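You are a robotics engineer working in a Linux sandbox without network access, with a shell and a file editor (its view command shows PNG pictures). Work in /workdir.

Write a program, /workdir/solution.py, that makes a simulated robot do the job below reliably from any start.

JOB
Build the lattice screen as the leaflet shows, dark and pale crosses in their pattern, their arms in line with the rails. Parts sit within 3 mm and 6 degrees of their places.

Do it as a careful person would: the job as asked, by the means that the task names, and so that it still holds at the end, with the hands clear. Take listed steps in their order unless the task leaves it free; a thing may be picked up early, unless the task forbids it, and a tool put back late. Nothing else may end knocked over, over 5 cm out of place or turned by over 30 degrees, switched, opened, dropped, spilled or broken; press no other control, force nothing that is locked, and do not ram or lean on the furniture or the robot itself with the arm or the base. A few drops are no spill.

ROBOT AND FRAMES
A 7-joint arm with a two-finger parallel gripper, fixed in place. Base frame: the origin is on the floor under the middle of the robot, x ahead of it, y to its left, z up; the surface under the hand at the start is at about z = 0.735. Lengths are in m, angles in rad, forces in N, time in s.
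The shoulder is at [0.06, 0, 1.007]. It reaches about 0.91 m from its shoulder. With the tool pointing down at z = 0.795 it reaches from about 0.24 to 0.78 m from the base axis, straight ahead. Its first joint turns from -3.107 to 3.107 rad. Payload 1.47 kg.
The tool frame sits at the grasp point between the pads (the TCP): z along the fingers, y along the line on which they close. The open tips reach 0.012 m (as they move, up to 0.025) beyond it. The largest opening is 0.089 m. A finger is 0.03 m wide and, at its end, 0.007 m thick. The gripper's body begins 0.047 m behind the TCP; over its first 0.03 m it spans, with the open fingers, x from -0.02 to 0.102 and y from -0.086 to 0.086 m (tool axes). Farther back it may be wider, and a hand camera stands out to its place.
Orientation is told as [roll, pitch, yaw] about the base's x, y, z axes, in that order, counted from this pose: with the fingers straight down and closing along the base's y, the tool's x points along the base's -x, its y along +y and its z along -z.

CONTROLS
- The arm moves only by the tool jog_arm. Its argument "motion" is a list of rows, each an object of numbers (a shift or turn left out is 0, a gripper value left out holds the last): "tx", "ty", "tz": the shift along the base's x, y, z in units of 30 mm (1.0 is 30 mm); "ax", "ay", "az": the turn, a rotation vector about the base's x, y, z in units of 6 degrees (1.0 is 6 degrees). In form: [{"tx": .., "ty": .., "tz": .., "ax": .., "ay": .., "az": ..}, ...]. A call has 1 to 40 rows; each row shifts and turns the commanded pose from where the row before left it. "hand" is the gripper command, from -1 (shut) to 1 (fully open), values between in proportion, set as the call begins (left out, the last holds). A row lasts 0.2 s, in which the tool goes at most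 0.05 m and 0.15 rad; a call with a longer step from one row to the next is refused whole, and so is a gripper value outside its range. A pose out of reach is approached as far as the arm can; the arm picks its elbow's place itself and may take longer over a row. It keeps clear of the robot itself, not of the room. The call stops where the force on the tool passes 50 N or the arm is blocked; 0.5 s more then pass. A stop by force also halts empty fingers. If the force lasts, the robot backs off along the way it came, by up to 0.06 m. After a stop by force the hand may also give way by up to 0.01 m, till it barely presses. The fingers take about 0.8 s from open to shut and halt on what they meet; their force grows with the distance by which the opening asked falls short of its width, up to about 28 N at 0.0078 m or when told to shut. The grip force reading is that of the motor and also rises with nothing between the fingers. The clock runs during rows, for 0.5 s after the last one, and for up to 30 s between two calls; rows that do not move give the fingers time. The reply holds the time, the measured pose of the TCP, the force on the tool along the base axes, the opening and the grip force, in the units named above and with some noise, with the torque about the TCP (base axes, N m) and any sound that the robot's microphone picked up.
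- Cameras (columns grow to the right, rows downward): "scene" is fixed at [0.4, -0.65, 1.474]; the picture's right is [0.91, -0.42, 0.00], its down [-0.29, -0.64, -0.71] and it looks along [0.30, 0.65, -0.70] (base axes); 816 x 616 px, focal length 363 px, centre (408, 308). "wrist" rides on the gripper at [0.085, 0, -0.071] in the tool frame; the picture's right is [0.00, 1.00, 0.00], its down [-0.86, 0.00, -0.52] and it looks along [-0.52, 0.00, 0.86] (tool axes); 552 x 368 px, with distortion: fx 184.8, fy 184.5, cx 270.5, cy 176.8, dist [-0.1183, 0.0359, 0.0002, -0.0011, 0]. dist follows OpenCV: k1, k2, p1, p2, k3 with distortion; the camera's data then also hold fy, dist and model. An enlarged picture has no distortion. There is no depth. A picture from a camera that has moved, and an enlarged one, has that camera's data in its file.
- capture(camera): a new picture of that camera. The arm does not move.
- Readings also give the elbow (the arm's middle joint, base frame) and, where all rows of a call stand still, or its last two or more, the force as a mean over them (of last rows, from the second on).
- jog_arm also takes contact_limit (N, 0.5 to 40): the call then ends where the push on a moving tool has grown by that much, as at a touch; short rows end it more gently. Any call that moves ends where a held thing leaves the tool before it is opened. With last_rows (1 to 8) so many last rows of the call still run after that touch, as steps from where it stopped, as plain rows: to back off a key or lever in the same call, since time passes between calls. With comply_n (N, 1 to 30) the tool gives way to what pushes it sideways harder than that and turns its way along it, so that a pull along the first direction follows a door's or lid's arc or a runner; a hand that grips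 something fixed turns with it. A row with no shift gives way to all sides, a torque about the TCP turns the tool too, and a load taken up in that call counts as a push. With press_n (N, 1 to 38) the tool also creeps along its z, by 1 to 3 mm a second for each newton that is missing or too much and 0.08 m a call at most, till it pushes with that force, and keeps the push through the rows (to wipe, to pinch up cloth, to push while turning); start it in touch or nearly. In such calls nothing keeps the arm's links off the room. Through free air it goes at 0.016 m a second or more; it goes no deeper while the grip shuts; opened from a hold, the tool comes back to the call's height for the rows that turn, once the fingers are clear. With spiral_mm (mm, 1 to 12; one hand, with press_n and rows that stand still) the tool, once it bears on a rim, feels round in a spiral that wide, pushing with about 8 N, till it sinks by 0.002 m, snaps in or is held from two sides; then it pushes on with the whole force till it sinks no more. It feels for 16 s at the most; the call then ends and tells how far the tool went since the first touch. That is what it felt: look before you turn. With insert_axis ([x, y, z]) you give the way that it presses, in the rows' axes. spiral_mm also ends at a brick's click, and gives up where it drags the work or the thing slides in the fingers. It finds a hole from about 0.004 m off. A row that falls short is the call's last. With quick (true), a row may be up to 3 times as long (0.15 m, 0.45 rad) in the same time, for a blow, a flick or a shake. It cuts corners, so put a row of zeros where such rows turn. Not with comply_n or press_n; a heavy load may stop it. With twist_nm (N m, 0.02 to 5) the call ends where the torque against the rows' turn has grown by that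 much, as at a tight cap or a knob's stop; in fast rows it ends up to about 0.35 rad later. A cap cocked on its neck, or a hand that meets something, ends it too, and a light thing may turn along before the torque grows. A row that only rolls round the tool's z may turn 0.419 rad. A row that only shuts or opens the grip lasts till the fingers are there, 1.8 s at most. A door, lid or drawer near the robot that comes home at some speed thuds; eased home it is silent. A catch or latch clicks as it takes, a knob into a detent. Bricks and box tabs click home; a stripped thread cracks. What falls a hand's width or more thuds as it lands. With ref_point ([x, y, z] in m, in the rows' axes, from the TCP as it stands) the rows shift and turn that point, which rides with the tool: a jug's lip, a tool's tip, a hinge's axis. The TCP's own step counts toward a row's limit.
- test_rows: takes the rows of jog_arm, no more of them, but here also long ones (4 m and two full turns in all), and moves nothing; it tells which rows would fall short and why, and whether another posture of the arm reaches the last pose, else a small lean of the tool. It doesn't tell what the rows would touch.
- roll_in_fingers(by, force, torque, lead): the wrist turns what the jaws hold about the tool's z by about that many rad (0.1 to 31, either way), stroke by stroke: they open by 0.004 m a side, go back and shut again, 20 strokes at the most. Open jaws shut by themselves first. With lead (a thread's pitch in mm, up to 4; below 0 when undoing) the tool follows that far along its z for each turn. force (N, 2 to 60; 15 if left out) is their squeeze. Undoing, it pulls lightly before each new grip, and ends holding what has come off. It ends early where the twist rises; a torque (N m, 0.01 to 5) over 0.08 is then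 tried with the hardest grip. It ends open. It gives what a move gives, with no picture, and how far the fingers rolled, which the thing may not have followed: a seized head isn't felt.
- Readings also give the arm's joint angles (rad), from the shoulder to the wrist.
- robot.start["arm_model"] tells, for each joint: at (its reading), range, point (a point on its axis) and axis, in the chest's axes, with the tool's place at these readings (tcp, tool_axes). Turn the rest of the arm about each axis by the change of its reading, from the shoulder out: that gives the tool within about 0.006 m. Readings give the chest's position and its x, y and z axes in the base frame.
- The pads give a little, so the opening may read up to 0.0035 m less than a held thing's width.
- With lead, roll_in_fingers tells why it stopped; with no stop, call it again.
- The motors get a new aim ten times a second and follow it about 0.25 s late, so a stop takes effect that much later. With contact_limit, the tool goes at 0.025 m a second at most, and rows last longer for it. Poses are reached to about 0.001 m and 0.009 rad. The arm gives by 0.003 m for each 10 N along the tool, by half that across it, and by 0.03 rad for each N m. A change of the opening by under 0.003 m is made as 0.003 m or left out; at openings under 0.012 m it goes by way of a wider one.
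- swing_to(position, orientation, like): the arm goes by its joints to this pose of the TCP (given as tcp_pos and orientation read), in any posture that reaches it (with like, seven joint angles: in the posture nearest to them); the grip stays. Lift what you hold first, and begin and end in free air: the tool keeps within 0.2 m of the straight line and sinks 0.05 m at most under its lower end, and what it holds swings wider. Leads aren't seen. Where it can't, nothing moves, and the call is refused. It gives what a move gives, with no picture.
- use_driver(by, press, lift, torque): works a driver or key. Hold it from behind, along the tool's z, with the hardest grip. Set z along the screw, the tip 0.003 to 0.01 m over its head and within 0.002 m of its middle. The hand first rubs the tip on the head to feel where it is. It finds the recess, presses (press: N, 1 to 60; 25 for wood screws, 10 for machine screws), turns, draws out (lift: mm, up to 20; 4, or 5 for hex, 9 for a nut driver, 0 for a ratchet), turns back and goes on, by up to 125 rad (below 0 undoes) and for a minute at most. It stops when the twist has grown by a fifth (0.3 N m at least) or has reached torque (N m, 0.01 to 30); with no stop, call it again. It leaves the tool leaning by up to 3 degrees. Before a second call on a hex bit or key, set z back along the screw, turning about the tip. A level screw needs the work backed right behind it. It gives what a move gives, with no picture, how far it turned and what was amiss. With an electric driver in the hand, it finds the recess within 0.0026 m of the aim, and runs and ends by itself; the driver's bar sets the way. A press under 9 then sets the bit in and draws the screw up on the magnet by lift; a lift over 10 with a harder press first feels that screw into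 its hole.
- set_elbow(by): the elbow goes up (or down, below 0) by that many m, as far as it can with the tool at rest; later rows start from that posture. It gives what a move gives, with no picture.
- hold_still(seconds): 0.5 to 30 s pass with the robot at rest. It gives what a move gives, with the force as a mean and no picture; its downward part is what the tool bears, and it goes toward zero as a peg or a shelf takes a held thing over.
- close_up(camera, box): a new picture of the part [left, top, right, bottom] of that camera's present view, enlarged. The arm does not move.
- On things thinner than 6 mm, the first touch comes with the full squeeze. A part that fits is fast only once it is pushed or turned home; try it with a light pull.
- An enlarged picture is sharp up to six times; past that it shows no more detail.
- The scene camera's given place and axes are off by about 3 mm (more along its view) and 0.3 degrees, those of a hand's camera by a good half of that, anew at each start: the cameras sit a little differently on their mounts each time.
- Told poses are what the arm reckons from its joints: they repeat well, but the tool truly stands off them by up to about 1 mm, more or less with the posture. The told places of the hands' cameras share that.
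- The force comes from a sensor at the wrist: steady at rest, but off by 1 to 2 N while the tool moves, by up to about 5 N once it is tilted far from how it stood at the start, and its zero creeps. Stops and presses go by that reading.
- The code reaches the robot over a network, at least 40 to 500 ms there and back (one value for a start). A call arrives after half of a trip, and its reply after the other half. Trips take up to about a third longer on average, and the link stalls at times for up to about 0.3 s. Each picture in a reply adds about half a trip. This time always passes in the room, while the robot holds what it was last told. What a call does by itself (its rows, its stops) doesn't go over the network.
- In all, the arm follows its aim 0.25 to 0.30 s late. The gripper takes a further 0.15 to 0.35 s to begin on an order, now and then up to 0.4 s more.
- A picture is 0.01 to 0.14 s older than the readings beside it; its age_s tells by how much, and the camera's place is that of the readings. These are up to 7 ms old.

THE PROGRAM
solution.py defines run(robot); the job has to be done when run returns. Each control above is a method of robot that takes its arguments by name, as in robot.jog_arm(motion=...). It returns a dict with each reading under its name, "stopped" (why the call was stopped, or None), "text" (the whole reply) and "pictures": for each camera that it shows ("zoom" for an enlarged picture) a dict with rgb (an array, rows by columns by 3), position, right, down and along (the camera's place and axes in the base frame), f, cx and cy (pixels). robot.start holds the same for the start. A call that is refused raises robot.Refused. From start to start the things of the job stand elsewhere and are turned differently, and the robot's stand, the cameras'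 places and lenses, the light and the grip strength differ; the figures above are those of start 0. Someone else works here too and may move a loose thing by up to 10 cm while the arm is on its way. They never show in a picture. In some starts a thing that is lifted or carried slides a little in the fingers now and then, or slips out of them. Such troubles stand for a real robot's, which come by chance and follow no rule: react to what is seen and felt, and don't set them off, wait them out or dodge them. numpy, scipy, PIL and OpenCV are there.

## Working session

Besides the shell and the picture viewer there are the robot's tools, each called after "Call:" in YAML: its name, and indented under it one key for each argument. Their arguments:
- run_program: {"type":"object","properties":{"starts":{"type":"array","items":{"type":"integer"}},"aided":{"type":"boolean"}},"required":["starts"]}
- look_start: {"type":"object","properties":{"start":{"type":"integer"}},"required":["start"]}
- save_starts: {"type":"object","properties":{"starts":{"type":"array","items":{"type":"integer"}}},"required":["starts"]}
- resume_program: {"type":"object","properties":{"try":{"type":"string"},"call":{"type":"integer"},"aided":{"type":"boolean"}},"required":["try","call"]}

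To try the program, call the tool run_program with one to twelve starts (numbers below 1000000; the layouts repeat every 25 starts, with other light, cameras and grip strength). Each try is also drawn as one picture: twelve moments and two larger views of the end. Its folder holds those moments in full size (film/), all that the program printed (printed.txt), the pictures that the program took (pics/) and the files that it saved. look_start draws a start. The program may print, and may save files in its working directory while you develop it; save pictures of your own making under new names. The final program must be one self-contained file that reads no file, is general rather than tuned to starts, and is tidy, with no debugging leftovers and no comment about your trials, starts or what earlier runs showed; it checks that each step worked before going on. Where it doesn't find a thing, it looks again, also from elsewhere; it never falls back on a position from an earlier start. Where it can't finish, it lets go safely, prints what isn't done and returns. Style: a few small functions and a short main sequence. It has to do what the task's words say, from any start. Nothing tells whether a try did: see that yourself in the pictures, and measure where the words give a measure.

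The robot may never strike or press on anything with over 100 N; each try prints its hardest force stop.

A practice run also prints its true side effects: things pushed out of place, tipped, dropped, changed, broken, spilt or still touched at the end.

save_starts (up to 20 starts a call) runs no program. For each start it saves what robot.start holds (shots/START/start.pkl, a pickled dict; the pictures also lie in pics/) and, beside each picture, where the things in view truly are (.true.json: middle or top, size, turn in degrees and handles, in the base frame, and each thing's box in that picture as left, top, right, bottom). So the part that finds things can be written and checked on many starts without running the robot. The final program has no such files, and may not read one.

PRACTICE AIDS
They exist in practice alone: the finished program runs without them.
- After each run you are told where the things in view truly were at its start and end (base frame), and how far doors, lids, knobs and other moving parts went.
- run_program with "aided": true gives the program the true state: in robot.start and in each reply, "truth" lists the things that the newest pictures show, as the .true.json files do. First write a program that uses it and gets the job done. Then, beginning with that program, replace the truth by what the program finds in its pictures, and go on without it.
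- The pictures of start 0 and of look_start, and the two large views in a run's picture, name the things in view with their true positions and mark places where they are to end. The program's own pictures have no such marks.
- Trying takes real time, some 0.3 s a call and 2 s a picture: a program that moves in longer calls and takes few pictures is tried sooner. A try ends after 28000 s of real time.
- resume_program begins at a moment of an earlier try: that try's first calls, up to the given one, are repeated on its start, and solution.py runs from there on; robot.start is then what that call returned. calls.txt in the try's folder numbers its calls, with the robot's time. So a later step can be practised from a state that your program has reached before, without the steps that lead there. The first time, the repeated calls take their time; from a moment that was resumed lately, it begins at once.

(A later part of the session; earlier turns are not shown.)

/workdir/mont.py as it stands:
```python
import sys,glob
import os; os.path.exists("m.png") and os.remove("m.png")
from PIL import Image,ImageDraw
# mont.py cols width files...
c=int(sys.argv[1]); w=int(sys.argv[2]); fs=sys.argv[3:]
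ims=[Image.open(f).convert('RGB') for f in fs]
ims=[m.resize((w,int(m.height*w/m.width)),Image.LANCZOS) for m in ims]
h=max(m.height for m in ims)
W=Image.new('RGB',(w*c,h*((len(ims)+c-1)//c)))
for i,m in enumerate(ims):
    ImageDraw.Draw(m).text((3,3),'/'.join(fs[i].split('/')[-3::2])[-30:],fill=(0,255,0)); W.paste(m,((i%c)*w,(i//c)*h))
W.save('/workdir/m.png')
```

View /workdir/runs/013_start10/film.png

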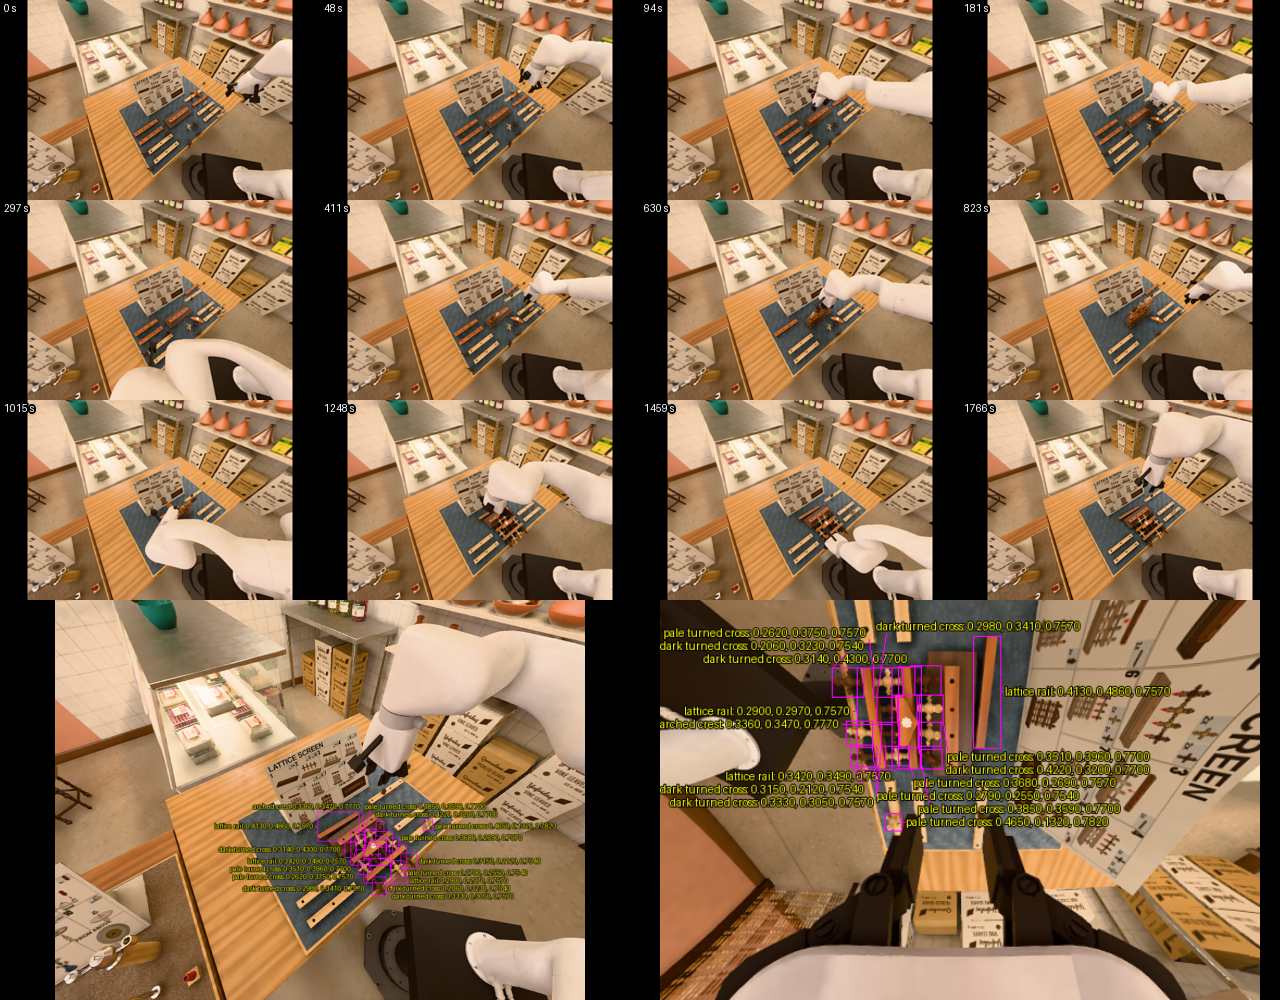

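```bash
cd /workdir && grep -nE "MISHAP" runs/013_start10/log.txt | cut -c1-200; n=$(grep -n "crest does not go in" runs/013_start10/log.txt | head -1 | cut -d: -f1); sed -n "$((n-95)),$((n+32))p" runs/013_start10/log.txt | cut -c1-210
```

```text
137:65 MISHAP experiment
969:184 MISHAP the crest does not go in
1109:224 MISHAP the arm is held up on its way
1217:264 MISHAP the fingers met something at the cross
1331:337 MISHAP the rail is not where it was
1420:357 MISHAP the rail is not where it was
1509:377 MISHAP the rail is not where it was
176     1041.1 [0.2532, 0.5578, 0.8357] [-0.003, 0.002, -2.88] F [0.3, -0.1, 0.3] gap 0.026 j 0.108 1.021 None
176     1041.9 [0.2532, 0.5578, 0.836] [-0.003, 0.002, -2.88] F [0.1, 0.0, 0.4] gap 0.026 j 0.108 1.021 None
176 refine crest 0.94 [-0.2  0.  -0.1] [-0.1  0.5  0. ] fit159
176     1043.1 [0.2538, 0.5577, 0.8162] [0.002, -0.005, -2.88] F [0.4, -0.2, 0.2] gap 0.026 j 0.108 1.019 None
176     1045.3 [0.2537, 0.5581, 0.7809] [0.002, -0.005, -2.88] F [0.0, -0.2, 0.0] gap 0.026 j 0.103 1.025 None
176 refine crest 0.92 [0.  0.  0.1] [ 0.  -0.1  0. ] fit160
176     1046.5 [0.2537, 0.5582, 0.7811] [0.002, -0.005, -2.88] F [-0.1, -0.1, -0.3] gap 0.026 j 0.103 1.025 None
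176     1048.0 [0.2537, 0.5581, 0.7811] [0.002, -0.005, -2.88] F [0.1, 0.1, -0.1] gap 0.0141 j 0.103 1.025 None
176     1049.4 [0.2535, 0.5579, 0.8028] [0.002, -0.005, -2.88] F [-0.1, -0.2, 0.0] gap 0.0141 j 0.108 1.023 None
177 held crest ((0.69), ([-0. ,  0. , -0.2]), ([ 0. ,  0.1, -0. ])) ((0.68), ([ 0.1,  0. , -0.3]), ([ 0. ,  0.1, -0. ])) 
177 fit161
177     1052.8 [0.1757, 0.4538, 0.9145] [0.0, 0.0, 2.782] F [-0.5, 0.0, -0.4] gap 0.0141 j 0.068 1.684 None
177     1055.3 [0.3518, 0.359, 1.0423] [0.0, -0.002, 2.358] F [-0.5, -0.1, -0.5] gap 0.0141 j -0.117 1.677 None
177     1056.1 [0.3514, 0.359, 1.0421] [0.0, -0.002, 2.358] F [-0.4, -0.1, -0.5] gap 0.0141 j -0.117 1.677 None
177 held crest ((0.62), ([ 0.2, -0.2,  0.2]), ([-0.1, -0.8, -0.2])) ((0.61), ([ 0.3, -0.3,  0.5]), ([-0.1, -0. , -0.1])) 
178 fit162
178 refine rail 0.11 [ 0.1  0.  -0. ] [ 0.   0.  -0.1] fit163
178     1059.8 [0.4005, 0.4081, 1.0297] [-0.002, 0.01, 2.358] F [-0.1, -0.5, -0.2] gap 0.0141 j -0.119 1.649 None
178     1063.1 [0.4005, 0.4079, 1.0101] [-0.002, 0.01, 2.358] F [-0.2, -0.4, -0.6] gap 0.0141 j -0.117 1.649 None
178     1064.1 [0.401, 0.4069, 1.0087] [-0.002, 0.01, 2.358] F [-0.4, 0.1, -0.2] gap 0.0141 j -0.117 1.648 None
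178 lowered, high by [ 0.1 -2.5 -8. ]
178     1066.3 [0.4011, 0.4061, 1.0411] [-0.002, 0.01, 2.358] F [0.3, -0.1, -0.6] gap 0.0141 j -0.113 1.648 None
178     1068.0 [0.3512, 0.359, 1.0414] [-0.002, 0.01, 2.36] F [0.2, -0.3, -0.6] gap 0.0141 j -0.094 1.684 None
178     1068.8 [0.3515, 0.359, 1.0413] [-0.002, 0.01, 2.358] F [0.0, -0.4, -0.6] gap 0.0141 j -0.094 1.684 None
178 held crest ((0.6), ([ 0.1, -0.1, -0. ]), ([-0.1,  0.3, -0. ])) ((0.59), ([ 0.2, -0.2, -0.1]), ([-0.1,  0.3,  0. ])) 
178 fit164
178 refine rail 0.11 [0.1 0.1 0.1] [ 0.  0. -0.] fit165
178     1072.5 [0.401, 0.408, 1.0291] [-0.002, 0.01, 2.358] F [-0.1, -0.2, -0.3] gap 0.0141 j -0.192 1.641 None
178     1073.3 [0.4, 0.4101, 1.0314] [-0.002, 0.01, 2.358] F [0.1, -0.4, -0.1] gap 0.0141 j -0.19 1.642 None
178     1076.6 [0.4005, 0.4096, 1.0115] [-0.002, 0.01, 2.358] F [0.1, 0.1, -0.5] gap 0.0141 j -0.187 1.642 None
178     1077.6 [0.4006, 0.4097, 1.0119] [-0.002, 0.01, 2.358] F [0.2, -0.1, -0.4] gap 0.0141 j -0.187 1.642 None
178 lowered, high by [ 0.2  0.1 -4.7]
178     1079.8 [0.4003, 0.4098, 1.0422] [-0.002, 0.01, 2.358] F [0.0, -0.5, -0.4] gap 0.0141 j -0.183 1.644 None
179     1081.4 [0.3512, 0.3598, 1.0423] [0.002, 0.005, 2.36] F [0.1, -0.2, -0.3] gap 0.0141 j -0.162 1.684 None
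179     1082.3 [0.3515, 0.3598, 1.0422] [0.002, 0.005, 2.358] F [0.4, -0.3, -0.3] gap 0.0141 j -0.162 1.684 None
179 held crest ((0.61), ([-0.2,  0.3,  0. ]), ([0.1, 0.4, 0.1])) ((0.61), ([-0.3,  0.4,  0.2]), ([-0. ,  0.5,  0. ])) 
179 fit166
179 refine rail 0.2 [-8.5 -6.2 -3.6] [ 1.3  0.3 -0.8] fit167
179     1086.0 [0.4022, 0.409, 1.0296] [-0.002, -0.002, 2.358] F [-0.2, -0.5, -0.6] gap 0.0141 j -0.169 1.634 None
179     1089.2 [0.4017, 0.4091, 1.0106] [0.0, -0.002, 2.36] F [-0.3, -0.2, -0.4] gap 0.0141 j -0.166 1.632 None
179     1090.3 [0.4018, 0.409, 1.0096] [-0.002, -0.002, 2.36] F [-0.3, 0.0, -0.3] gap 0.0141 j -0.166 1.632 None
179 lowered, high by [ 0.5  0.4 -7.1]
179     1092.5 [0.4017, 0.4096, 1.0418] [-0.002, -0.002, 2.36] F [0.2, -0.2, -0.4] gap 0.0141 j -0.162 1.635 None
180     1094.2 [0.3515, 0.3605, 1.0417] [-0.002, -0.002, 2.36] F [0.2, 0.0, -0.3] gap 0.0141 j -0.141 1.677 None
180     1095.0 [0.3518, 0.3606, 1.0416] [-0.002, -0.002, 2.36] F [0.3, 0.1, -0.3] gap 0.0141 j -0.141 1.677 None
180 held crest ((0.62), ([ 0.2, -0. ,  0.1]), ([-0. , -0.1, -0. ])) ((0.62), ([ 0.3, -0. ,  0.1]), ([-0.1,  0.1, -0. ])) 
180 fit168
180 refine rail 0.1 [ 0.1  0.1 -0. ] [-0. -0. -0.] fit169
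180     1098.7 [0.4029, 0.4108, 1.0302] [-0.002, -0.002, 2.358] F [-0.1, -0.5, -0.6] gap 0.0141 j -0.145 1.637 None
180     1101.9 [0.4023, 0.4109, 1.0101] [0.0, -0.002, 2.36] F [0.2, -0.4, -0.1] gap 0.0141 j -0.141 1.637 None
180     1103.0 [0.4032, 0.4121, 1.0084] [-0.002, -0.002, 2.36] F [-0.3, 0.1, -0.4] gap 0.0141 j -0.141 1.637 None
180 lowered, high by [ 1.6  2.  -8.4]
180     1105.2 [0.4036, 0.4133, 1.0415] [-0.002, -0.002, 2.36] F [0.3, -0.2, -0.5] gap 0.0141 j -0.138 1.639 None
180     1106.8 [0.3519, 0.3609, 1.0414] [-0.002, -0.002, 2.36] F [0.2, 0.5, -0.2] gap 0.0141 j -0.119 1.677 None
180     1107.7 [0.3521, 0.361, 1.0412] [-0.002, -0.002, 2.36] F [0.3, 0.3, -0.3] gap 0.0141 j -0.119 1.677 None
181 held crest ((0.61), ([-0. ,  0.1, -0.1]), ([0. , 0.3, 0.1])) ((0.62), ([ 0. ,  0.2, -0.3]), ([-0. ,  0.3,  0. ])) 
181 fit170
181 refine rail 0.2 [-8.4 -4.3 -6.5] [ 1.5  0.8 -0. ] fit171
181     1111.4 [0.4014, 0.4099, 1.0297] [-0.002, -0.002, 2.358] F [0.1, -0.6, -0.4] gap 0.0141 j -0.122 1.641 None
181     1114.6 [0.4016, 0.41, 1.0099] [0.0, -0.002, 2.36] F [-0.1, -0.2, -0.2] gap 0.0141 j -0.12 1.641 None
181     1115.7 [0.4025, 0.4109, 1.0088] [-0.002, -0.002, 2.36] F [0.2, -0.7, -0.1] gap 0.0141 j -0.216 1.625 None
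181 lowered, high by [ 2.3  1.6 -7.8]
181     1117.9 [0.4031, 0.4111, 1.0407] [-0.002, -0.002, 2.36] F [0.3, -0.2, -0.3] gap 0.0141 j -0.211 1.627 None
181     1119.0 [0.4033, 0.4113, 1.043] [-0.002, -0.002, 2.36] F [-0.1, 0.0, -0.2] gap 0.0141 j -0.211 1.627 None
181     1120.6 [0.3518, 0.3602, 1.0425] [0.002, -0.007, 2.36] F [0.0, -0.1, 0.2] gap 0.0141 j -0.188 1.676 None
181     1121.5 [0.3521, 0.3603, 1.0426] [0.002, -0.009, 2.358] F [0.3, -0.1, 0.0] gap 0.0141 j -0.188 1.676 None
182 held crest ((0.6), ([-0.1, -0.2, -0. ]), ([-0. ,  0.1, -0.1])) ((0.61), ([-0.1, -0.2, -0. ]), ([-0.1,  0. , -0.1])) 
182 fit172
182 refine rail 0.21 [-5.3 -3.4 -7.5] [ 0.5  0.2 -1.5] fit173
182     1125.2 [0.4028, 0.4099, 1.0315] [0.002, -0.009, 2.358] F [0.0, -0.1, -0.4] gap 0.0141 j -0.195 1.625 None
182     1128.4 [0.4025, 0.4096, 1.0117] [0.002, -0.007, 2.358] F [0.0, -0.2, -0.1] gap 0.0141 j -0.192 1.623 None
182     1129.5 [0.4024, 0.4106, 1.0118] [0.002, -0.007, 2.358] F [0.0, -0.1, -0.3] gap 0.0141 j -0.192 1.625 None
182 lowered, high by [ 0.3  2.  -4.8]
182     1131.7 [0.4027, 0.4113, 1.0426] [0.002, -0.007, 2.358] F [-0.1, -0.7, -0.9] gap 0.0141 j -0.188 1.628 None
182     1133.3 [0.3523, 0.3605, 1.0422] [0.002, -0.007, 2.358] F [0.2, -0.3, -0.2] gap 0.0141 j -0.166 1.674 None
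182     1134.2 [0.3522, 0.3605, 1.0423] [0.002, -0.009, 2.358] F [0.0, -0.2, 0.1] gap 0.0141 j -0.166 1.674 None
183 held crest ((0.61), ([0. , 0. , 0.1]), ([-0. , -0.2, -0. ])) ((0.61), ([-0. ,  0.1,  0.1]), ([-0. , -0.2, -0. ])) 
183 fit174
183 refine rail 0.08 [0.2 0.1 0. ] [-0. -0.  0.] fit175
183     1137.9 [0.4013, 0.4107, 1.0309] [0.002, -0.009, 2.358] F [0.1, -0.1, -0.4] gap 0.0141 j -0.171 1.632 None
183     1141.2 [0.4013, 0.411, 1.0111] [0.002, -0.007, 2.358] F [-0.1, -0.9, 0.3] gap 0.0141 j -0.168 1.632 None
183     1142.2 [0.4024, 0.4109, 1.0101] [0.002, -0.007, 2.358] F [-0.1, -0.6, -0.3] gap 0.0141 j -0.168 1.63 None
183 lowered, high by [ 1.6  0.4 -6.6]
183     1144.4 [0.403, 0.4112, 1.0421] [0.002, -0.007, 2.358] F [-0.5, 0.0, -0.2] gap 0.0141 j -0.164 1.63 None
183     1146.1 [0.3526, 0.3609, 1.0416] [0.002, -0.007, 2.358] F [0.1, -0.5, 0.0] gap 0.0141 j -0.143 1.672 None
183     1146.9 [0.3528, 0.361, 1.0415] [0.002, -0.009, 2.358] F [-0.1, -0.8, 0.1] gap 0.0141 j -0.145 1.672 None
183     1147.7 [0.3517, 0.3593, 1.0432] [-0.005, -0.004, 2.351] F [-0.1, 0.3, -0.5] gap 0.0141 j -0.141 1.686 None
183 held crest ((0.61), ([-0. ,  0.1,  0. ]), ([0. , 0. , 0.1])) ((0.61), ([-0.1,  0.1,  0.1]), ([-0. , -0. ,  0.1])) 
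183 fit176
184 refine rail 0.11 [0.1 0.1 0.2] [ 0.   0.  -0.1] fit177
184     1151.5 [0.4014, 0.4071, 1.0309] [-0.005, -0.002, 2.349] F [-0.1, -0.4, -0.3] gap 0.0141 j -0.147 1.646 None
184     1154.7 [0.4009, 0.4069, 1.0114] [-0.005, -0.004, 2.349] F [-0.2, -0.1, -0.6] gap 0.0141 j -0.143 1.644 None
184     1155.7 [0.4013, 0.4058, 1.0114] [-0.005, -0.004, 2.349] F [-0.2, -0.3, -0.5] gap 0.0141 j -0.145 1.642 None
184 lowered, high by [ 0.6 -2.4 -5.3]
184     1158.0 [0.4017, 0.404, 1.0429] [-0.005, -0.004, 2.349] F [-0.1, 0.0, -0.3] gap 0.0141 j -0.141 1.642 None
184 MISHAP the crest does not go in
184     1160.2 [0.4019, 0.4029, 1.0533] [-0.005, -0.004, 2.349] F [-0.4, -0.4, -0.3] gap 0.0141 j -0.141 1.641 None
185     1165.1 [0.3182, 0.323, 0.8065] [0.0, -0.001, 2.349] F [-0.5, 0.0, 0.0] gap 0.0141 j -0.152 1.667 None
185     1166.0 [0.318, 0.323, 0.8066] [0.0, -0.001, 2.351] F [-0.3, 0.0, 0.1] gap 0.0141 j -0.152 1.667 None
185     1166.8 [0.3177, 0.3255, 0.8066] [0.0, -0.001, 2.351] F [0.1, -0.5, 0.0] gap 0.0141 j -0.148 1.67 None
185 held crest ((0.7), ([-0.2, -0.1, -0.1]), ([-0., -0., -0.])) ((0.69), ([-0.2, -0.1, -0.1]), ([-0., -0., -0.])) 
185 fit178
185     1168.6 [0.3181, 0.3272, 0.8031] [-0.002, -0.003, 2.351] F [-4.5, -2.5, 16.1] gap 0.0141 j -0.145 1.665 None
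185     1169.6 [0.3189, 0.3273, 0.7975] [-0.016, -0.008, 2.362] F [-3.1, -1.8, 20.1] gap 0.0141 j -0.141 1.642 None
185     1170.4 [0.3197, 0.3272, 0.796] [-0.01, 0.002, 2.355] F [-1.5, 2.5, 20.3] gap 0.0141 j -0.145 1.665 None
186     1172.0 [0.3157, 0.3192, 0.796] [0.016, 0.002, 2.354] F [0.2, 0.1, 3.6] gap 0.0141 j -0.147 1.658 None
186 OFF COURSE
186     1173.1 [0.3164, 0.3231, 0.805] [0.003, -0.002, 2.354] F [-0.6, -0.5, -0.8] gap 0.0141 j -0.143 1.665 None
186     1173.9 [0.3165, 0.3231, 0.8049] [0.003, -0.002, 2.354] F [-0.5, -0.6, -0.5] gap 0.0141 j -0.143 1.665 None
186     1174.7 [0.3189, 0.3256, 0.8071] [0.003, -0.002, 2.354] F [-0.1, -0.2, -0.5] gap 0.0141 j -0.143 1.665 None
186     1176.4 [0.3185, 0.3257, 0.7961] [0.003, 0.0, 2.354] F [-0.1, -0.2, 0.8] gap 0.0141 j -0.14 1.66 stopped in row 5: the force on the tool changed by as much as was asked; the commanded pose now lies on th
186     1177.6 [0.3185, 0.3256, 0.7961] [0.003, 0.0, 2.354] F [-0.4, -0.7, 0.3] gap 0.0256 j -0.14 1.66 None
186     1179.4 [0.3183, 0.3252, 0.8413] [0.003, 0.0, 2.354] F [-0.1, -0.2, -0.1] gap 0.0256 j -0.138 1.681 None
186     1181.0 [0.318, 0.3247, 0.8717] [0.003, -0.002, 2.354] F [-0.5, -0.3, -0.3] gap 0.0256 j -0.133 1.691 None
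186     1182.3 [0.3176, 0.3247, 0.8922] [0.003, -0.002, 2.354] F [-0.3, -0.3, -0.4] gap 0.0256 j -0.127 1.695 None
186     1185.2 [0.4013, 0.3422, 1.049] [-0.007, -0.345, 1.578] F [-0.4, -0.4, 0.1] gap 0.0256 j -0.192 2.142 None
186     1186.1 [0.4014, 0.3423, 1.049] [-0.008, -0.345, 1.58] F [-0.2, -0.4, -0.1] gap 0.0256 j -0.192 2.142 None
186     1189.6 [0.3783, 0.3622, 1.0493] [-0.188, 0.112, -3.0] F [0.0, -0.5, 0.3] gap 0.0256 j -0.241 0.663 None
186     1192.9 [0.3545, 0.3813, 1.0488] [0.227, 0.037, -1.265] F [-0.1, -0.4, -0.2] gap 0.0256 j -0.202 -0.834 None
186     1195.9 [0.3351, 0.3974, 1.0494] [-0.005, -0.351, 0.181] F [-0.1, -0.3, -0.1] gap 0.0256 j -0.253 -2.073 None
186     1196.8 [0.3352, 0.3974, 1.0494] [-0.004, -0.349, 0.179] F [-0.4, -0.6, -0.2] gap 0.0256 j -0.253 -2.073 None
186 refine rail 0.17 [ 0.6 -0.6  0. ] [ 0.9 -1.3 -0.4] fit179
186 INSPECT 0 False
187 refine cross 0.11 [ 0.3  0.  -0.1] [ 0.2 -0.  -0.2] fit180
187 INSPECT 0 False
187 refine cross 0.11 [-0.2 -0.4 -0.4] [ 0.2  0.8 57. ] fit181
187 INSPECT 0 False
187 refine cross 0.09 [-0.   0.4 -0.2] [ 0.5 -0.5 32.7] fit182
```

```bash
cd /workdir && sed -n "735,875p" runs/013_start10/log.txt | cut -c1-190
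```

```text
159     887.4 [0.4007, 0.3413, 1.0391] [-0.001, -0.352, 1.581] F [-0.1, -0.2, -0.1] gap 0.0336 j -0.021 2.091 None
159     891.0 [0.3774, 0.3611, 1.0387] [-0.191, 0.108, -2.999] F [0.1, 0.0, 0.0] gap 0.0336 j 0.005 0.621 None
159     894.2 [0.3544, 0.3807, 1.0389] [0.234, 0.035, -1.264] F [0.3, 0.2, -0.3] gap 0.0336 j 0.03 -0.86 None
159     897.2 [0.3346, 0.3965, 1.0388] [0.005, -0.349, 0.178] F [0.1, 0.2, 0.0] gap 0.0336 j -0.052 -2.096 None
159     898.1 [0.3347, 0.3965, 1.0388] [0.005, -0.349, 0.178] F [0.0, 0.0, -0.3] gap 0.0336 j -0.052 -2.096 None
159 refine cross 0.63 [ 0.6 -0.1  0. ] [ 0.   0.2 -0.1] fit134
159 INSPECT 0 True
159 MISFIT dark cross 0.8 0.3 [0.4549 0.3555 0.9437]
159 refine cross 0.56 [ 0.3  0.1 -0.2] [-0.1  0.1  0.2] fit135
159 INSPECT 0 True
159 MISFIT cross 0.5 0.3 [0.4193 0.3907 0.9437]
159 refine cross 0.57 [ 0.1  0.6 -0.3] [-0.2  0.2  0. ] fit136
159 INSPECT 0 True
159 MISFIT cross 0.8 0.3 [0.3838 0.4269 0.9438]
159 refine cross 0.64 [0.2 0.6 0.3] [-0.3  0.1  0.1] fit137
159 INSPECT 0 True
159 MISFIT dark cross 0.8 0.4 [0.3483 0.4623 0.9436]
160 refine rail 0.81 [ 0.6  0.4 -0.2] [ 0.3 -0.4 -0.1] fit138
160 INSPECT 4 True
160 MISFIT rail 0.9 0.5 [0.4017 0.4089 0.9085]
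160  rail [0.714 0.29  0.753] 2 True
160 PICK rail False [0.7139 0.2902 0.7529] firm True rolled False cost 0.33 0.026 0.038 slant 1
160     900.5 [0.3347, 0.3965, 1.0388] [0.005, -0.349, 0.178] F [0.3, 0.1, -0.2] gap 0.0376 j -0.052 -2.096 None
161     904.4 [0.4415, 0.1964, 0.9143] [0.211, -0.058, -1.4] F [0.0, 0.2, -0.4] gap 0.0376 j -0.218 -1.042 None
161     907.9 [0.5925, 0.2152, 0.8781] [0.05, 0.072, -2.838] F [0.1, 0.3, -0.2] gap 0.0376 j -0.335 0.035 None
161     911.1 [0.7124, 0.2901, 0.8289] [-0.011, -0.002, 2.451] F [-0.1, 0.1, 0.0] gap 0.0376 j -0.361 0.998 None
161     911.9 [0.7124, 0.2902, 0.8289] [-0.011, -0.002, 2.451] F [-0.1, 0.0, 0.0] gap 0.0376 j -0.361 0.998 None
161 refine rail 0.93 [-0.1 -0.4  0.2] [-0.3  0.2 -0. ] fit139
161     913.1 [0.7126, 0.291, 0.8085] [0.002, 0.0, 2.449] F [-0.1, -0.1, -0.5] gap 0.0376 j -0.358 1.005 None
161     914.0 [0.7135, 0.2895, 0.8097] [-0.011, 0.0, 2.451] F [0.1, 0.6, -0.7] gap 0.0376 j -0.356 0.993 None
161     916.4 [0.7135, 0.2895, 0.775] [-0.011, 0.0, 2.451] F [0.2, 0.5, 0.0] gap 0.0376 j -0.347 0.988 None
161 refine rail 0.88 [0.1 0.2 0.1] [ 0.3 -0.3  0. ] fit140
161     917.6 [0.7136, 0.2895, 0.7753] [-0.013, 0.0, 2.449] F [0.2, 0.2, 0.0] gap 0.0376 j -0.347 0.988 None
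161     918.9 [0.7136, 0.2895, 0.7752] [-0.011, 0.0, 2.449] F [0.2, 0.4, 0.1] gap 0.026 j -0.347 0.988 None
161     920.3 [0.7142, 0.289, 0.7978] [-0.014, 0.002, 2.449] F [0.2, 0.5, -1.1] gap 0.026 j -0.349 0.991 None
161 held rail ((0.91), ([-0.5, -0. , -0. ]), ([-0. , -0.1, -0.1])) ((0.92), ([-0.5, -0. , -0.1]), ([-0. , -0. , -0.1])) 
161 fit141
162     924.0 [0.5704, 0.2372, 1.0272] [-0.014, 0.001, 2.4] F [0.0, 0.2, -1.0] gap 0.026 j -0.503 1.073 None
162 swivel [ 0.41  0.02 -0.5   0.01  0.16 -0.   -0.1 ] [0.44 0.29 0.   1.5  0.   1.35 1.17] 0.005 True
162     925.5 [0.5711, 0.2385, 1.0275] [-0.005, -0.002, 2.4] F [0.4, -0.2, -0.7] gap 0.026 j 0.012 1.178 None
162 swung [ 0.4  0.3  0.4  0.1  1.1 -1.6]
162     928.1 [0.4023, 0.4094, 1.026] [0.0, -0.003, 2.36] F [0.6, 0.0, -0.5] gap 0.026 j 0.185 1.679 None
162     928.9 [0.4023, 0.409, 1.026] [0.002, -0.003, 2.36] F [0.1, 0.0, -0.4] gap 0.026 j 0.185 1.679 None
162 held rail ((0.86), ([0.5, 0. , 0.1]), ([-0., -0., -0.])) ((0.87), ([0.6, 0. , 0.1]), ([-0.1, -0.1, -0. ])) 
162 fit142
162     930.7 [0.4014, 0.4082, 1.0136] [0.002, -0.003, 2.36] F [-0.4, 0.3, -0.3] gap 0.026 j 0.187 1.681 None
162     933.8 [0.402, 0.4093, 1.0009] [-0.002, 0.0, 2.358] F [0.2, 0.0, 0.5] gap 0.026 j 0.187 1.684 stopped in row 13: the force on the tool changed by as much as was asked; the commanded p
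162 lowered, high by [0.2 0.4 0.4]
162     935.1 [0.402, 0.4093, 1.0009] [-0.002, 0.0, 2.36] F [-0.1, 0.0, -0.2] gap 0.038 j 0.187 1.684 None
162     937.0 [0.4015, 0.4087, 1.046] [-0.002, 0.0, 2.36] F [-0.1, -0.2, -0.1] gap 0.038 j 0.188 1.682 None
162 refine rail 0.91 [-0.4 -0.1  0.2] [ 0.2 -0.1  0.1] fit143
162 MISFIT rail 0.4 0.2 [0.4014 0.4088 0.9787]
163     940.0 [0.4013, 0.3414, 1.0489] [0.002, -0.351, 1.572] F [0.5, 0.3, 0.4] gap 0.038 j 0.089 2.094 None
163     940.8 [0.4014, 0.3414, 1.0494] [0.002, -0.351, 1.572] F [0.3, 0.2, 0.6] gap 0.038 j 0.089 2.094 None
163     944.3 [0.3781, 0.3611, 1.0496] [-0.187, 0.112, -3.002] F [0.2, -0.1, 0.1] gap 0.038 j 0.106 0.616 None
163     947.6 [0.3548, 0.3803, 1.0497] [0.229, 0.039, -1.274] F [-0.1, -0.4, -0.3] gap 0.038 j 0.119 -0.873 None
163     950.6 [0.3348, 0.3972, 1.0499] [0.003, -0.347, 0.18] F [-0.3, -0.1, 0.1] gap 0.038 j 0.124 -2.133 None
163     951.4 [0.335, 0.3972, 1.0497] [0.003, -0.347, 0.178] F [-0.2, -0.2, 0.0] gap 0.038 j 0.124 -2.131 None
163 refine rail 0.76 [ 0.1  0.3 -0.1] [-0.  -0.   0.1] fit144
163 INSPECT 0 True
163 MISFIT rail 0.3 0.2 [0.4015 0.4091 0.9786]
163 refine cross 0.58 [-0.3  0.1  0.2] [-0.   0.1 -0.1] fit145
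163 INSPECT 1 True
163 MISFIT dark cross 0.5 0.4 [0.4547 0.3555 0.9439]
163 refine cross 0.54 [-0.1  0.1  0. ] [ 0.1  0.  -0.2] fit146
163 INSPECT 1 True
163 MISFIT cross 0.5 0.1 [0.4191 0.3908 0.9438]
163 refine cross 0.56 [-0.1 -0.  -0. ] [ 0.2 -0.2  0.2] fit147
163 INSPECT 1 True
163 MISFIT cross 0.5 0.4 [0.3837 0.4269 0.9437]
163 refine cross 0.63 [-0.2 -0.1 -0. ] [ 0.1 -0.2  0. ] fit148
163 INSPECT 1 True
163 MISFIT dark cross 0.7 0.4 [0.3481 0.4622 0.9436]
164 CARRY crest [0.395 0.257 0.751] 442 False
167 CARRY crest [0.395 0.257 0.751] 4 True
167 PICK crest False [0.3948 0.2572 0.7512] firm False rolled False cost 1.47 0.04 0.052000000000000005 slant 1
167     956.8 [0.335, 0.3972, 1.0498] [0.003, -0.347, 0.178] F [-0.1, -0.2, 0.0] gap 0.0521 j 0.124 -2.131 None
167     960.2 [0.3557, 0.3529, 1.0327] [0.224, -0.012, -1.429] F [-0.3, 0.0, 0.0] gap 0.0521 j 0.099 -0.705 None
167     963.2 [0.3748, 0.3122, 1.0171] [0.024, 0.108, -2.931] F [-0.5, -0.1, -0.1] gap 0.0521 j 0.148 0.621 None
167     966.2 [0.3942, 0.271, 1.0012] [-0.005, 0.002, 1.824] F [-0.1, 0.0, 0.2] gap 0.0521 j 0.19 1.977 None
167     969.3 [0.4002, 0.2575, 0.8258] [0.023, 0.0, 1.314] F [0.0, 0.2, -0.3] gap 0.0521 j 0.222 2.473 None
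167     970.1 [0.4002, 0.2575, 0.8261] [0.023, -0.002, 1.313] F [0.1, 0.1, -0.4] gap 0.0521 j 0.222 2.473 None
167 refine crest 0.85 [ 0.3 -0.2  0. ] [-0.9 -0.3  0.2] fit149
167     971.5 [0.3994, 0.259, 0.8065] [0.016, 0.016, 1.313] F [-0.2, -0.1, 0.0] gap 0.0521 j 0.216 2.515 None
167     972.3 [0.4004, 0.2557, 0.8068] [0.01, 0.003, 1.321] F [0.5, 0.1, 0.2] gap 0.0521 j 0.216 2.492 None
167     974.5 [0.3995, 0.2562, 0.7712] [0.01, 0.005, 1.321] F [-0.4, 0.3, 0.7] gap 0.0521 j 0.133 2.501 None
167 refine crest 0.82 [ 0.   0.1 -0.3] [ 0.1  0.  -0. ] fit150
167     975.8 [0.3995, 0.2562, 0.7712] [0.01, 0.005, 1.321] F [-0.2, -0.2, 1.0] gap 0.0521 j 0.133 2.501 None
167     977.5 [0.4, 0.2562, 0.7713] [0.01, 0.005, 1.319] F [-0.5, -0.4, 2.2] gap 0.0401 j 0.133 2.501 None
167     979.0 [0.3996, 0.256, 0.7925] [0.012, 0.005, 1.319] F [-0.2, 0.1, -0.4] gap 0.0401 j 0.14 2.489 None
168 held crest ((0.86), ([-0.3,  0. , -0.2]), ([ 0.3, -0. , -0.2])) ((0.86), ([-0.3,  0. , -0.2]), ([ 0.4,  0. , -0.3])) 
168 fit151
168     983.8 [0.3023, 0.3085, 1.0228] [0.009, -0.009, 2.627] F [0.3, -0.1, -0.6] gap 0.0401 j 0.22 1.356 None
168     987.0 [0.3311, 0.479, 1.0404] [0.002, -0.009, -2.356] F [0.1, -0.4, -0.4] gap 0.0401 j 0.337 0.33 None
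168     987.8 [0.3312, 0.4788, 1.0404] [0.002, -0.009, -2.358] F [0.0, -0.5, -0.7] gap 0.0401 j 0.337 0.33 None
169 held crest ((0.72), ([ 0.1, -0.2,  0. ]), ([-0.2, -0.2,  0. ])) ((0.72), ([ 0.2, -0.2, -0.1]), ([-0.2, -0.2,  0. ])) 
169 fit152
169     989.9 [0.3312, 0.4795, 1.0297] [-0.007, -0.002, -2.349] F [-0.6, -0.6, -0.4] gap 0.0401 j 0.339 0.318 None
169     993.1 [0.3316, 0.4792, 1.0153] [-0.005, -0.004, -2.349] F [-0.1, -0.5, 1.0] gap 0.0401 j 0.339 0.319 stopped in row 13: the force on the tool changed by as much as was asked; the com
169 lowered, high by [ 1.  -0.2  0.5]
169     994.3 [0.3315, 0.4791, 1.0153] [-0.005, -0.004, -2.349] F [0.1, -0.2, 0.2] gap 0.0517 j 0.339 0.319 None
169     996.2 [0.3316, 0.4789, 1.0604] [-0.005, -0.002, -2.349] F [-0.3, -0.2, -0.4] gap 0.0517 j 0.342 0.318 None
170 refine crest 0.82 [ 0.8 -0.9  0.5] [-0.3 -1.   0.4] fit153
173 CARRY crest [0.334 0.476 0.995] 442 True
173 PICK crest False [0.3342 0.4759 0.9951] firm False rolled True cost 5.21 0.014 0.04 slant 61
173     1000.8 [0.3317, 0.4788, 1.0603] [-0.005, -0.004, -2.349] F [0.1, 0.1, -0.4] gap 0.0395 j 0.342 0.318 None
173     1004.2 [0.2583, 0.4749, 1.0305] [1.066, 0.005, -1.827] F [-0.1, -0.3, 0.0] gap 0.0395 j 0.401 0.597 None
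173 swivel [-0.38  0.02  0.44 -0.01 -0.08  0.08  0.04] [ 1.62  0.25 -0.04  1.82 -1.    1.54  0.55] 0.003 True
173     1005.5 [0.2586, 0.4747, 1.0294] [1.07, -0.004, -1.827] F [0.0, -0.4, -0.1] gap 0.0395 j 0.003 0.557 None
173 swung [ 0.4 -0.  -0.4 -4.4 -3.  -4.7]
173     1006.3 [0.2584, 0.4749, 1.0293] [1.07, -0.002, -1.827] F [0.1, -0.2, -0.5] gap 0.0395 j 0.005 0.557 None
173 refine crest 0.59 [-0.1 -0.1 -0.5] [ 0.1  1.  -0.2] fit154
173     1007.6 [0.2754, 0.4702, 1.021] [1.045, -0.002, -1.826] F [-0.3, -0.3, -0.3] gap 0.0395 j -0.007 0.55 None
173     1009.8 [0.3051, 0.4629, 1.003] [1.045, -0.002, -1.826] F [0.1, 0.0, 0.2] gap 0.0395 j -0.03 0.562 None
173 refine crest 0.57 [ 0.7 -0.6 -0.4] [-0.3 -0.3  0.1] fit155
173     1011.2 [0.3055, 0.4619, 1.003] [1.058, -0.005, -1.825] F [-0.3, -0.1, 0.5] gap 0.0395 j -0.03 0.564 None
173     1013.2 [0.3058, 0.4621, 0.9982] [1.058, -0.005, -1.825] F [-0.5, -0.3, 0.1] gap 0.0395 j -0.03 0.572 None
173     1015.2 [0.3055, 0.4624, 0.9994] [1.056, -0.005, -1.825] F [0.3, -0.1, -0.7] gap 0.0141 j -0.03 0.571 None
173     1017.4 [0.3058, 0.4621, 1.0199] [1.057, -0.005, -1.825] F [0.0, -0.2, -0.3] gap 0.0141 j -0.024 0.532 None
174 held crest ((0.61), ([-0. ,  0.1, -0.1]), ([0.3, 2.7, 0.1])) ((0.66), ([1.3, 0.2, 0.9]), ([-0.2,  7. , -0. ])) SLID
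174 fit156
174     1021.5 [0.2293, 0.5686, 0.963] [0.77, 0.266, -2.004] F [0.1, 0.0, -0.4] gap 0.0141 j 0.068 0.827 None
174 swivel [-0.1   0.    0.13 -0.01 -0.06  0.03  0.03] [ 1.61  0.5  -0.07  1.54 -0.79  1.35  0.8 ] 0.001 True
174     1022.5 [0.2293, 0.5684, 0.9628] [0.773, 0.264, -2.004] F [-0.3, -0.4, -0.2] gap 0.0141 j -0.035 0.806 None
174 swung [-0.1 -0.2 -0.5 -1.5 -1.  -2.3]
175     1025.3 [0.225, 0.5507, 0.8099] [-0.005, 0.402, -2.883] F [-0.1, -0.1, -0.1] gap 0.0141 j -0.065 1.583 None
175     1026.2 [0.2249, 0.551, 0.8102] [-0.005, 0.402, -2.882] F [-0.1, -0.3, 0.3] gap 0.0141 j -0.065 1.583 None
175 held crest ((0.81), ([ 0.2, -0.1, -0. ]), ([-0.3,  0. , -0.3])) ((0.89), ([ 1.1, -0.2, -0.9]), ([-0.1,  0.4, -0. ])) SLID
175 fit157
175     1028.2 [0.225, 0.5499, 0.7972] [-0.005, 0.391, -2.882] F [-0.1, -0.4, -0.6] gap 0.0141 j -0.066 1.588 None
175     1031.2 [0.2249, 0.5505, 0.7836] [-0.005, 0.391, -2.882] F [-0.3, -0.5, 0.1] gap 0.0141 j -0.073 1.609 stopped in row 12: the force on the tool changed by as much as was asked; the co
175 lowered, high by [-0.2  0.4  0.7]
175     1032.7 [0.2249, 0.5505, 0.7836] [-0.005, 0.391, -2.882] F [-0.1, -0.3, -0.1] gap 0.0401 j -0.073 1.609 None
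175     1034.5 [0.2077, 0.5458, 0.8248] [-0.005, 0.391, -2.882] F [0.0, -0.6, -0.3] gap 0.0401 j -0.044 1.587 None
175 refine crest 0.95 [-0.4  0.2  0.4] [-0.  -0.1 -0. ] fit158
176  crest [0.254 0.558 0.768] 2 True
176 PICK crest False [0.254  0.5583 0.7681] firm True rolled False cost -0.77 0.014 0.026000000000000002 slant 0
176     1036.3 [0.2079, 0.5458, 0.8246] [-0.005, 0.391, -2.882] F [0.2, -0.5, 0.0] gap 0.026 j -0.044 1.587 None
176     1038.8 [0.2349, 0.5535, 0.8701] [0.037, 0.178, -2.901] F [0.1, 0.3, 0.3] gap 0.026 j 0.049 1.237 None
176     1041.1 [0.2532, 0.5578, 0.8357] [-0.003, 0.002, -2.88] F [0.3, -0.1, 0.3] gap 0.026 j 0.108 1.021 None
176     1041.9 [0.2532, 0.5578, 0.836] [-0.003, 0.002, -2.88] F [0.1, 0.0, 0.4] gap 0.026 j 0.108 1.021 None
```

```bash
cd /workdir && ls runs/013_start10/film | head -20; python mont.py 3 520 runs/013_start10/fit153.jpg runs/013_start10/fit154.jpg runs/013_start10/fit155.jpg runs/013_start10/fit156.jpg runs/013_start10/fit157.jpg runs/013_start10/fit163.jpg
```

```text
00_0s.png
01_48s.png
02_94s.png
03_181s.png
04_297s.png
05_411s.png
06_630s.png
07_823s.png
08_1015s.png
09_1248s.png
10_1459s.png
11_1766s.png
```

View /workdir/m.png

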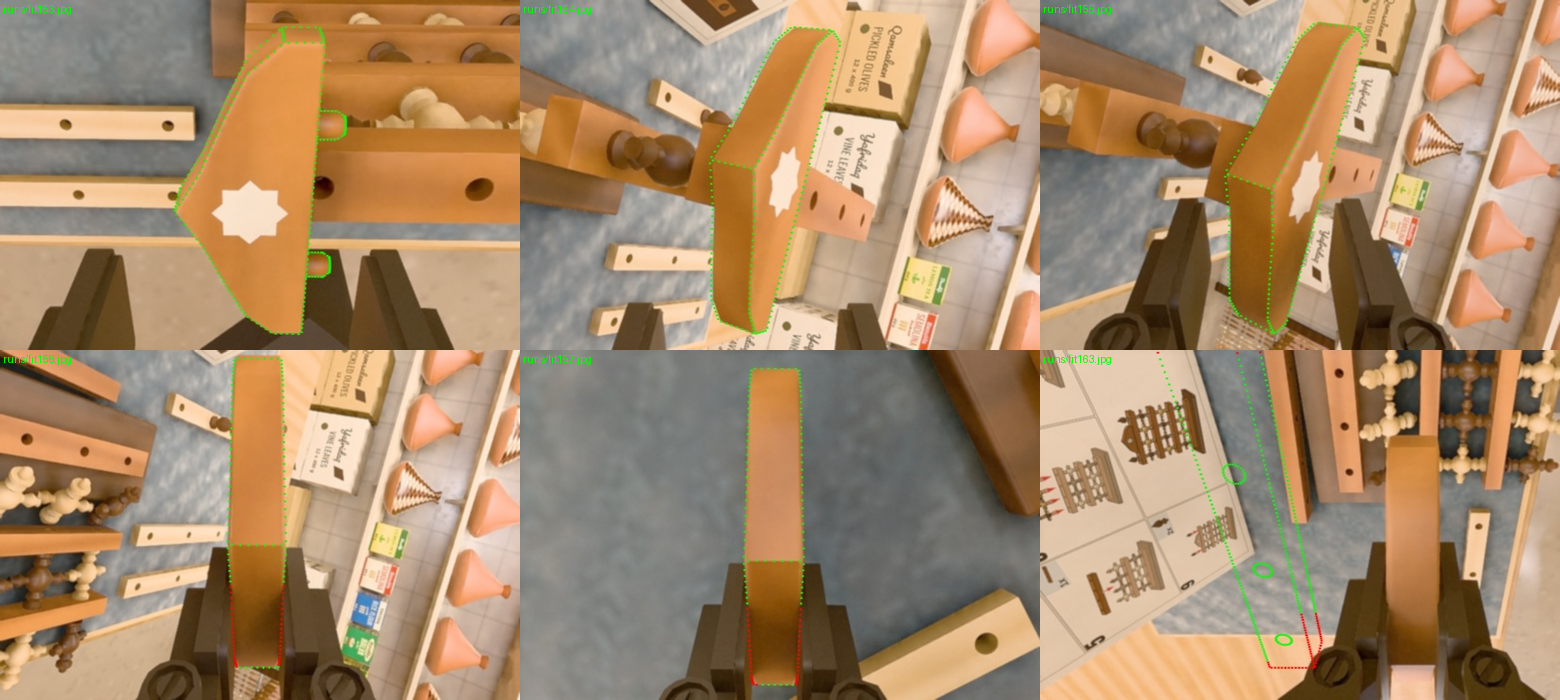

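View /workdir/runs/013_start10/film/08_1015s.png

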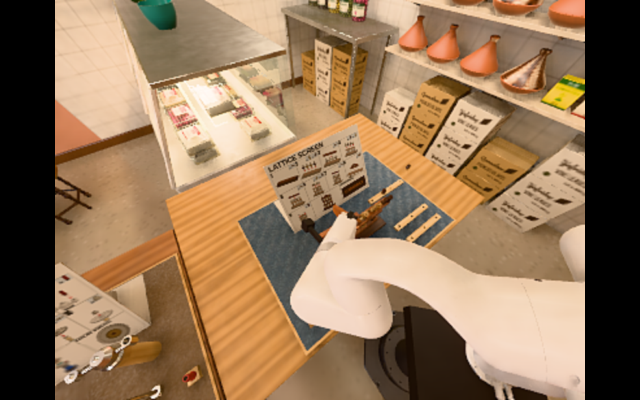

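```bash
cd /workdir; n=$(grep -n "finial does not go in" runs/013_start8/log.txt | head -1 | cut -d: -f1); sed -n "$((n-150)),$((n+60))p" runs/013_start8/log.txt | grep -v "^[0-9]*     " | cut -c1-210
```

```text
184 refine crest 0.54 [-0.2  0.4 -0. ] [ 0.6 -0.4 -0.3] fit153
184 MISFIT crest 0.4 0.8 [0.2938 0.5159 1.0039]
187  finial [0.121 0.568 0.77 ] 24 True
187 PICK finial False [0.1214 0.568  0.7699] firm True rolled False cost -0.33 0.02 0.034 slant 0
187 swivel [-0.4   0.03  0.53  0.   -0.17  0.01  0.11] [ 1.28  0.31 -0.    1.33 -0.    1.51  0.79] 0.006 True
187 swung [-0.3  0.6 -0.6  0.5 -2.3 -1.8]
187 refine finial 0.77 [-0.1  0.1  0.1] [ 0.1  0.  -0.1] fit154
187 refine finial 0.73 [-0.2 -0.2  0. ] [ 0.3  0.3 -2. ] fit155
188 held finial ((0.84), ([-0.1,  0. ,  0.1]), ([-0. , -0.1,  0.6])) ((0.83), ([-0.3,  0. ,  0.2]), ([-0. ,  0. ,  0.7])) 
188 fit156
188 swivel [-0.26  0.01  0.35  0.01 -0.14 -0.    0.08] [ 1.63  0.39  0.    1.32  0.    1.43 -0.71] 0.003 True
188 swung [ 0.5 -0.3  0.1  3.  -0.8  2.4]
189 held finial ((0.66), ([-0.1,  0.2,  0. ]), ([-0.1, -0.4,  0.1])) ((0.68), ([-0.5,  0.2,  0.6]), ([-0. ,  0.4,  0.1])) 
189 fit157
189 refine rail 0.78 [0. 0. 0.] [ 0.  0. -0.] fit158
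189 lowered, high by [-0.1  0.6 -0.2]
189 refine finial 0.79 [-0.3 -0.   0.3] [0.2 0.  0.3] fit159
189 MISFIT finial 0.4 0.2 [0.2407 0.5686 1.0022]
190 CARRY finial [0.691 0.313 0.745] 358 True
190 PICK finial False [0.6909 0.3126 0.7452] firm False rolled False cost 3.65 0.02 0.034 slant 32
191 swivel [ 0.33  0.03 -0.41 -0.02  0.17  0.06 -0.1 ] [0.58 0.38 0.03 1.56 0.43 1.23 0.44] 0.004 True
191 swung [-0.2  0.4 -0.5  2.7 -1.5 -0.6]
191 refine finial 0.67 [-0.  -0.4 -0.1] [-2.5 -1.9 -1.5] fit160
191 refine finial 0.77 [ 0.   0.1 -0. ] [-0.8 -0.1 -0.4] fit161
192 held finial ((0.82), ([ 0.1,  0.4, -0.1]), ([0.7, 0.1, 0.9])) ((0.82), ([ 0.7,  0.4, -0.7]), ([1. , 0.3, 0.7])) 
192 fit162
193 swivel [-0.22  0.07  0.44  0.02 -0.37 -0.12  0.15] [ 0.23  1.13  0.12  1.    0.78  1.6  -2.28] 0.007 True
193 swung [ 0.1  0.   0.4 -4.3 -3.7  2.1]
193 held finial ((0.78), ([ 0. , -0.2,  0.1]), ([-0.2,  0. , -0.3])) ((0.78), ([-0.1, -0.2,  0.2]), ([-0.1, -0. , -0.3])) 
193 fit163
193 lowered, high by [-0.3 -0.1  5.7]
193 lowered, high by [0.6 0.3 5.7]
194 held finial ((0.76), ([-0.1, -0.2, -0.1]), ([ 0.1, -0.1,  0. ])) ((0.76), ([ 0.1, -0.2, -0.4]), ([ 0.2, -0.1, -0.1])) 
194 fit164
194 lowered, high by [-0.6  0.2  5.8]
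194 lowered, high by [ 0.4 -0.4  5.7]
195 held finial ((0.75), ([-0.1,  0.2, -0. ]), ([ 0.1, -0.3, -0. ])) ((0.75), ([-0.1,  0.2,  0. ]), ([ 0. , -0.4, -0.1])) 
195 fit165
195 lowered, high by [ 0.4 -0.1  5.7]
195 lowered, high by [-0.4 -0.3  5.4]
196 held finial ((0.77), ([0.1, 0.1, 0.2]), ([-0.2, -0.2, -0.3])) ((0.77), ([-0.1,  0.1,  0.5]), ([-0.3, -0.3, -0.2])) 
196 fit166
196 lowered, high by [-0.3  0.   6.8]
196 lowered, high by [-0.7  0.6  5.7]
197 held finial ((0.76), ([-0.1, -0.2, -0. ]), ([-0.1, -0.3, -0. ])) ((0.75), ([-0.2, -0.2,  0.1]), ([-0.2, -0.3,  0.1])) 
197 fit167
197 lowered, high by [ 1.3 -0.1  5.9]
197 lowered, high by [ 0.  -0.2  5.4]
198 held finial ((0.79), ([-0.2, -0. , -0.1]), ([-0.1, -0. , -0.1])) ((0.78), ([-0.3,  0. , -0.2]), ([-0.1, -0.2, -0.2])) 
198 fit168
198 lowered, high by [-0.2  0.5  5.8]
198 lowered, high by [-0.5 -0.3  5.6]
199 held finial ((0.79), ([0.1, 0.1, 0.2]), ([0. , 0.1, 0.2])) ((0.79), ([0. , 0.1, 0.3]), ([-0.1,  0. ,  0.2])) 
199 fit169
199 lowered, high by [0.3 0.2 5.6]
199 lowered, high by [ 0.4 -0.7  5.4]
200 held finial ((0.76), ([-0.1, -0.2, -0. ]), ([-0.1,  0. , -0.1])) ((0.75), ([-0.2, -0.2,  0. ]), ([-0.2, -0.1, -0.1])) 
200 fit170
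200 lowered, high by [-0.4  0.6  5.3]
200 lowered, high by [ 0.4 -0.3  5.3]
200 MISHAP the finial does not go in
201 held finial ((0.77), ([0.2, 0.3, 0.2]), ([ 0. , -0.2, -0.1])) ((0.77), ([0.1, 0.3, 0.2]), ([-0.1, -0.2, -0.1])) 
201 fit171
201 lowered, high by [-0.3  0.5  5.6]
201 lowered, high by [-0.4 -1.1  5.7]
202 held finial ((0.78), ([-0.1, -0.2, -0.1]), ([-0.1,  0.1, -0.2])) ((0.77), ([-0.1, -0.2, -0.2]), ([-0.1,  0. , -0.2])) 
202 fit172
202 lowered, high by [0.4 0.7 5.5]
202 lowered, high by [ 0.2 -0.2  5.2]
203 held finial ((0.77), ([-0.3,  0. , -0.2]), ([ 0.1, -0.2,  0.1])) ((0.77), ([-0.4,  0. , -0.3]), ([ 0. , -0.4,  0.1])) 
203 fit173
203 lowered, high by [-0.1  0.8  5.6]
203 lowered, high by [ 0.  -0.9  5.1]
204 held finial ((0.78), ([ 0.3, -0.3,  0.2]), ([-0.1, -0.1, -0.2])) ((0.79), ([ 0.2, -0.3,  0.3]), ([-0.1, -0.1, -0.2])) 
204 fit174
204 lowered, high by [-0.5  0.2  6.5]
204 lowered, high by [-0.7  0.4  5.5]
205 held finial ((0.76), ([0.1, 0.4, 0. ]), ([ 0. , -0.9,  0.2])) ((0.76), ([ 0.2,  0.5, -0.2]), ([-0.2, -0.9,  0.2])) 
205 fit175
205 lowered, high by [ 1.2 -0.   5.6]
205 lowered, high by [-0.1  0.1  5.9]
206 held finial ((0.74), ([-0.3, -0.1, -0.3]), ([-0.2,  0.1, -0.3])) ((0.73), ([ 0. , -0.1, -0.8]), ([-0.3, -0. , -0.4])) 
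206 fit176
```

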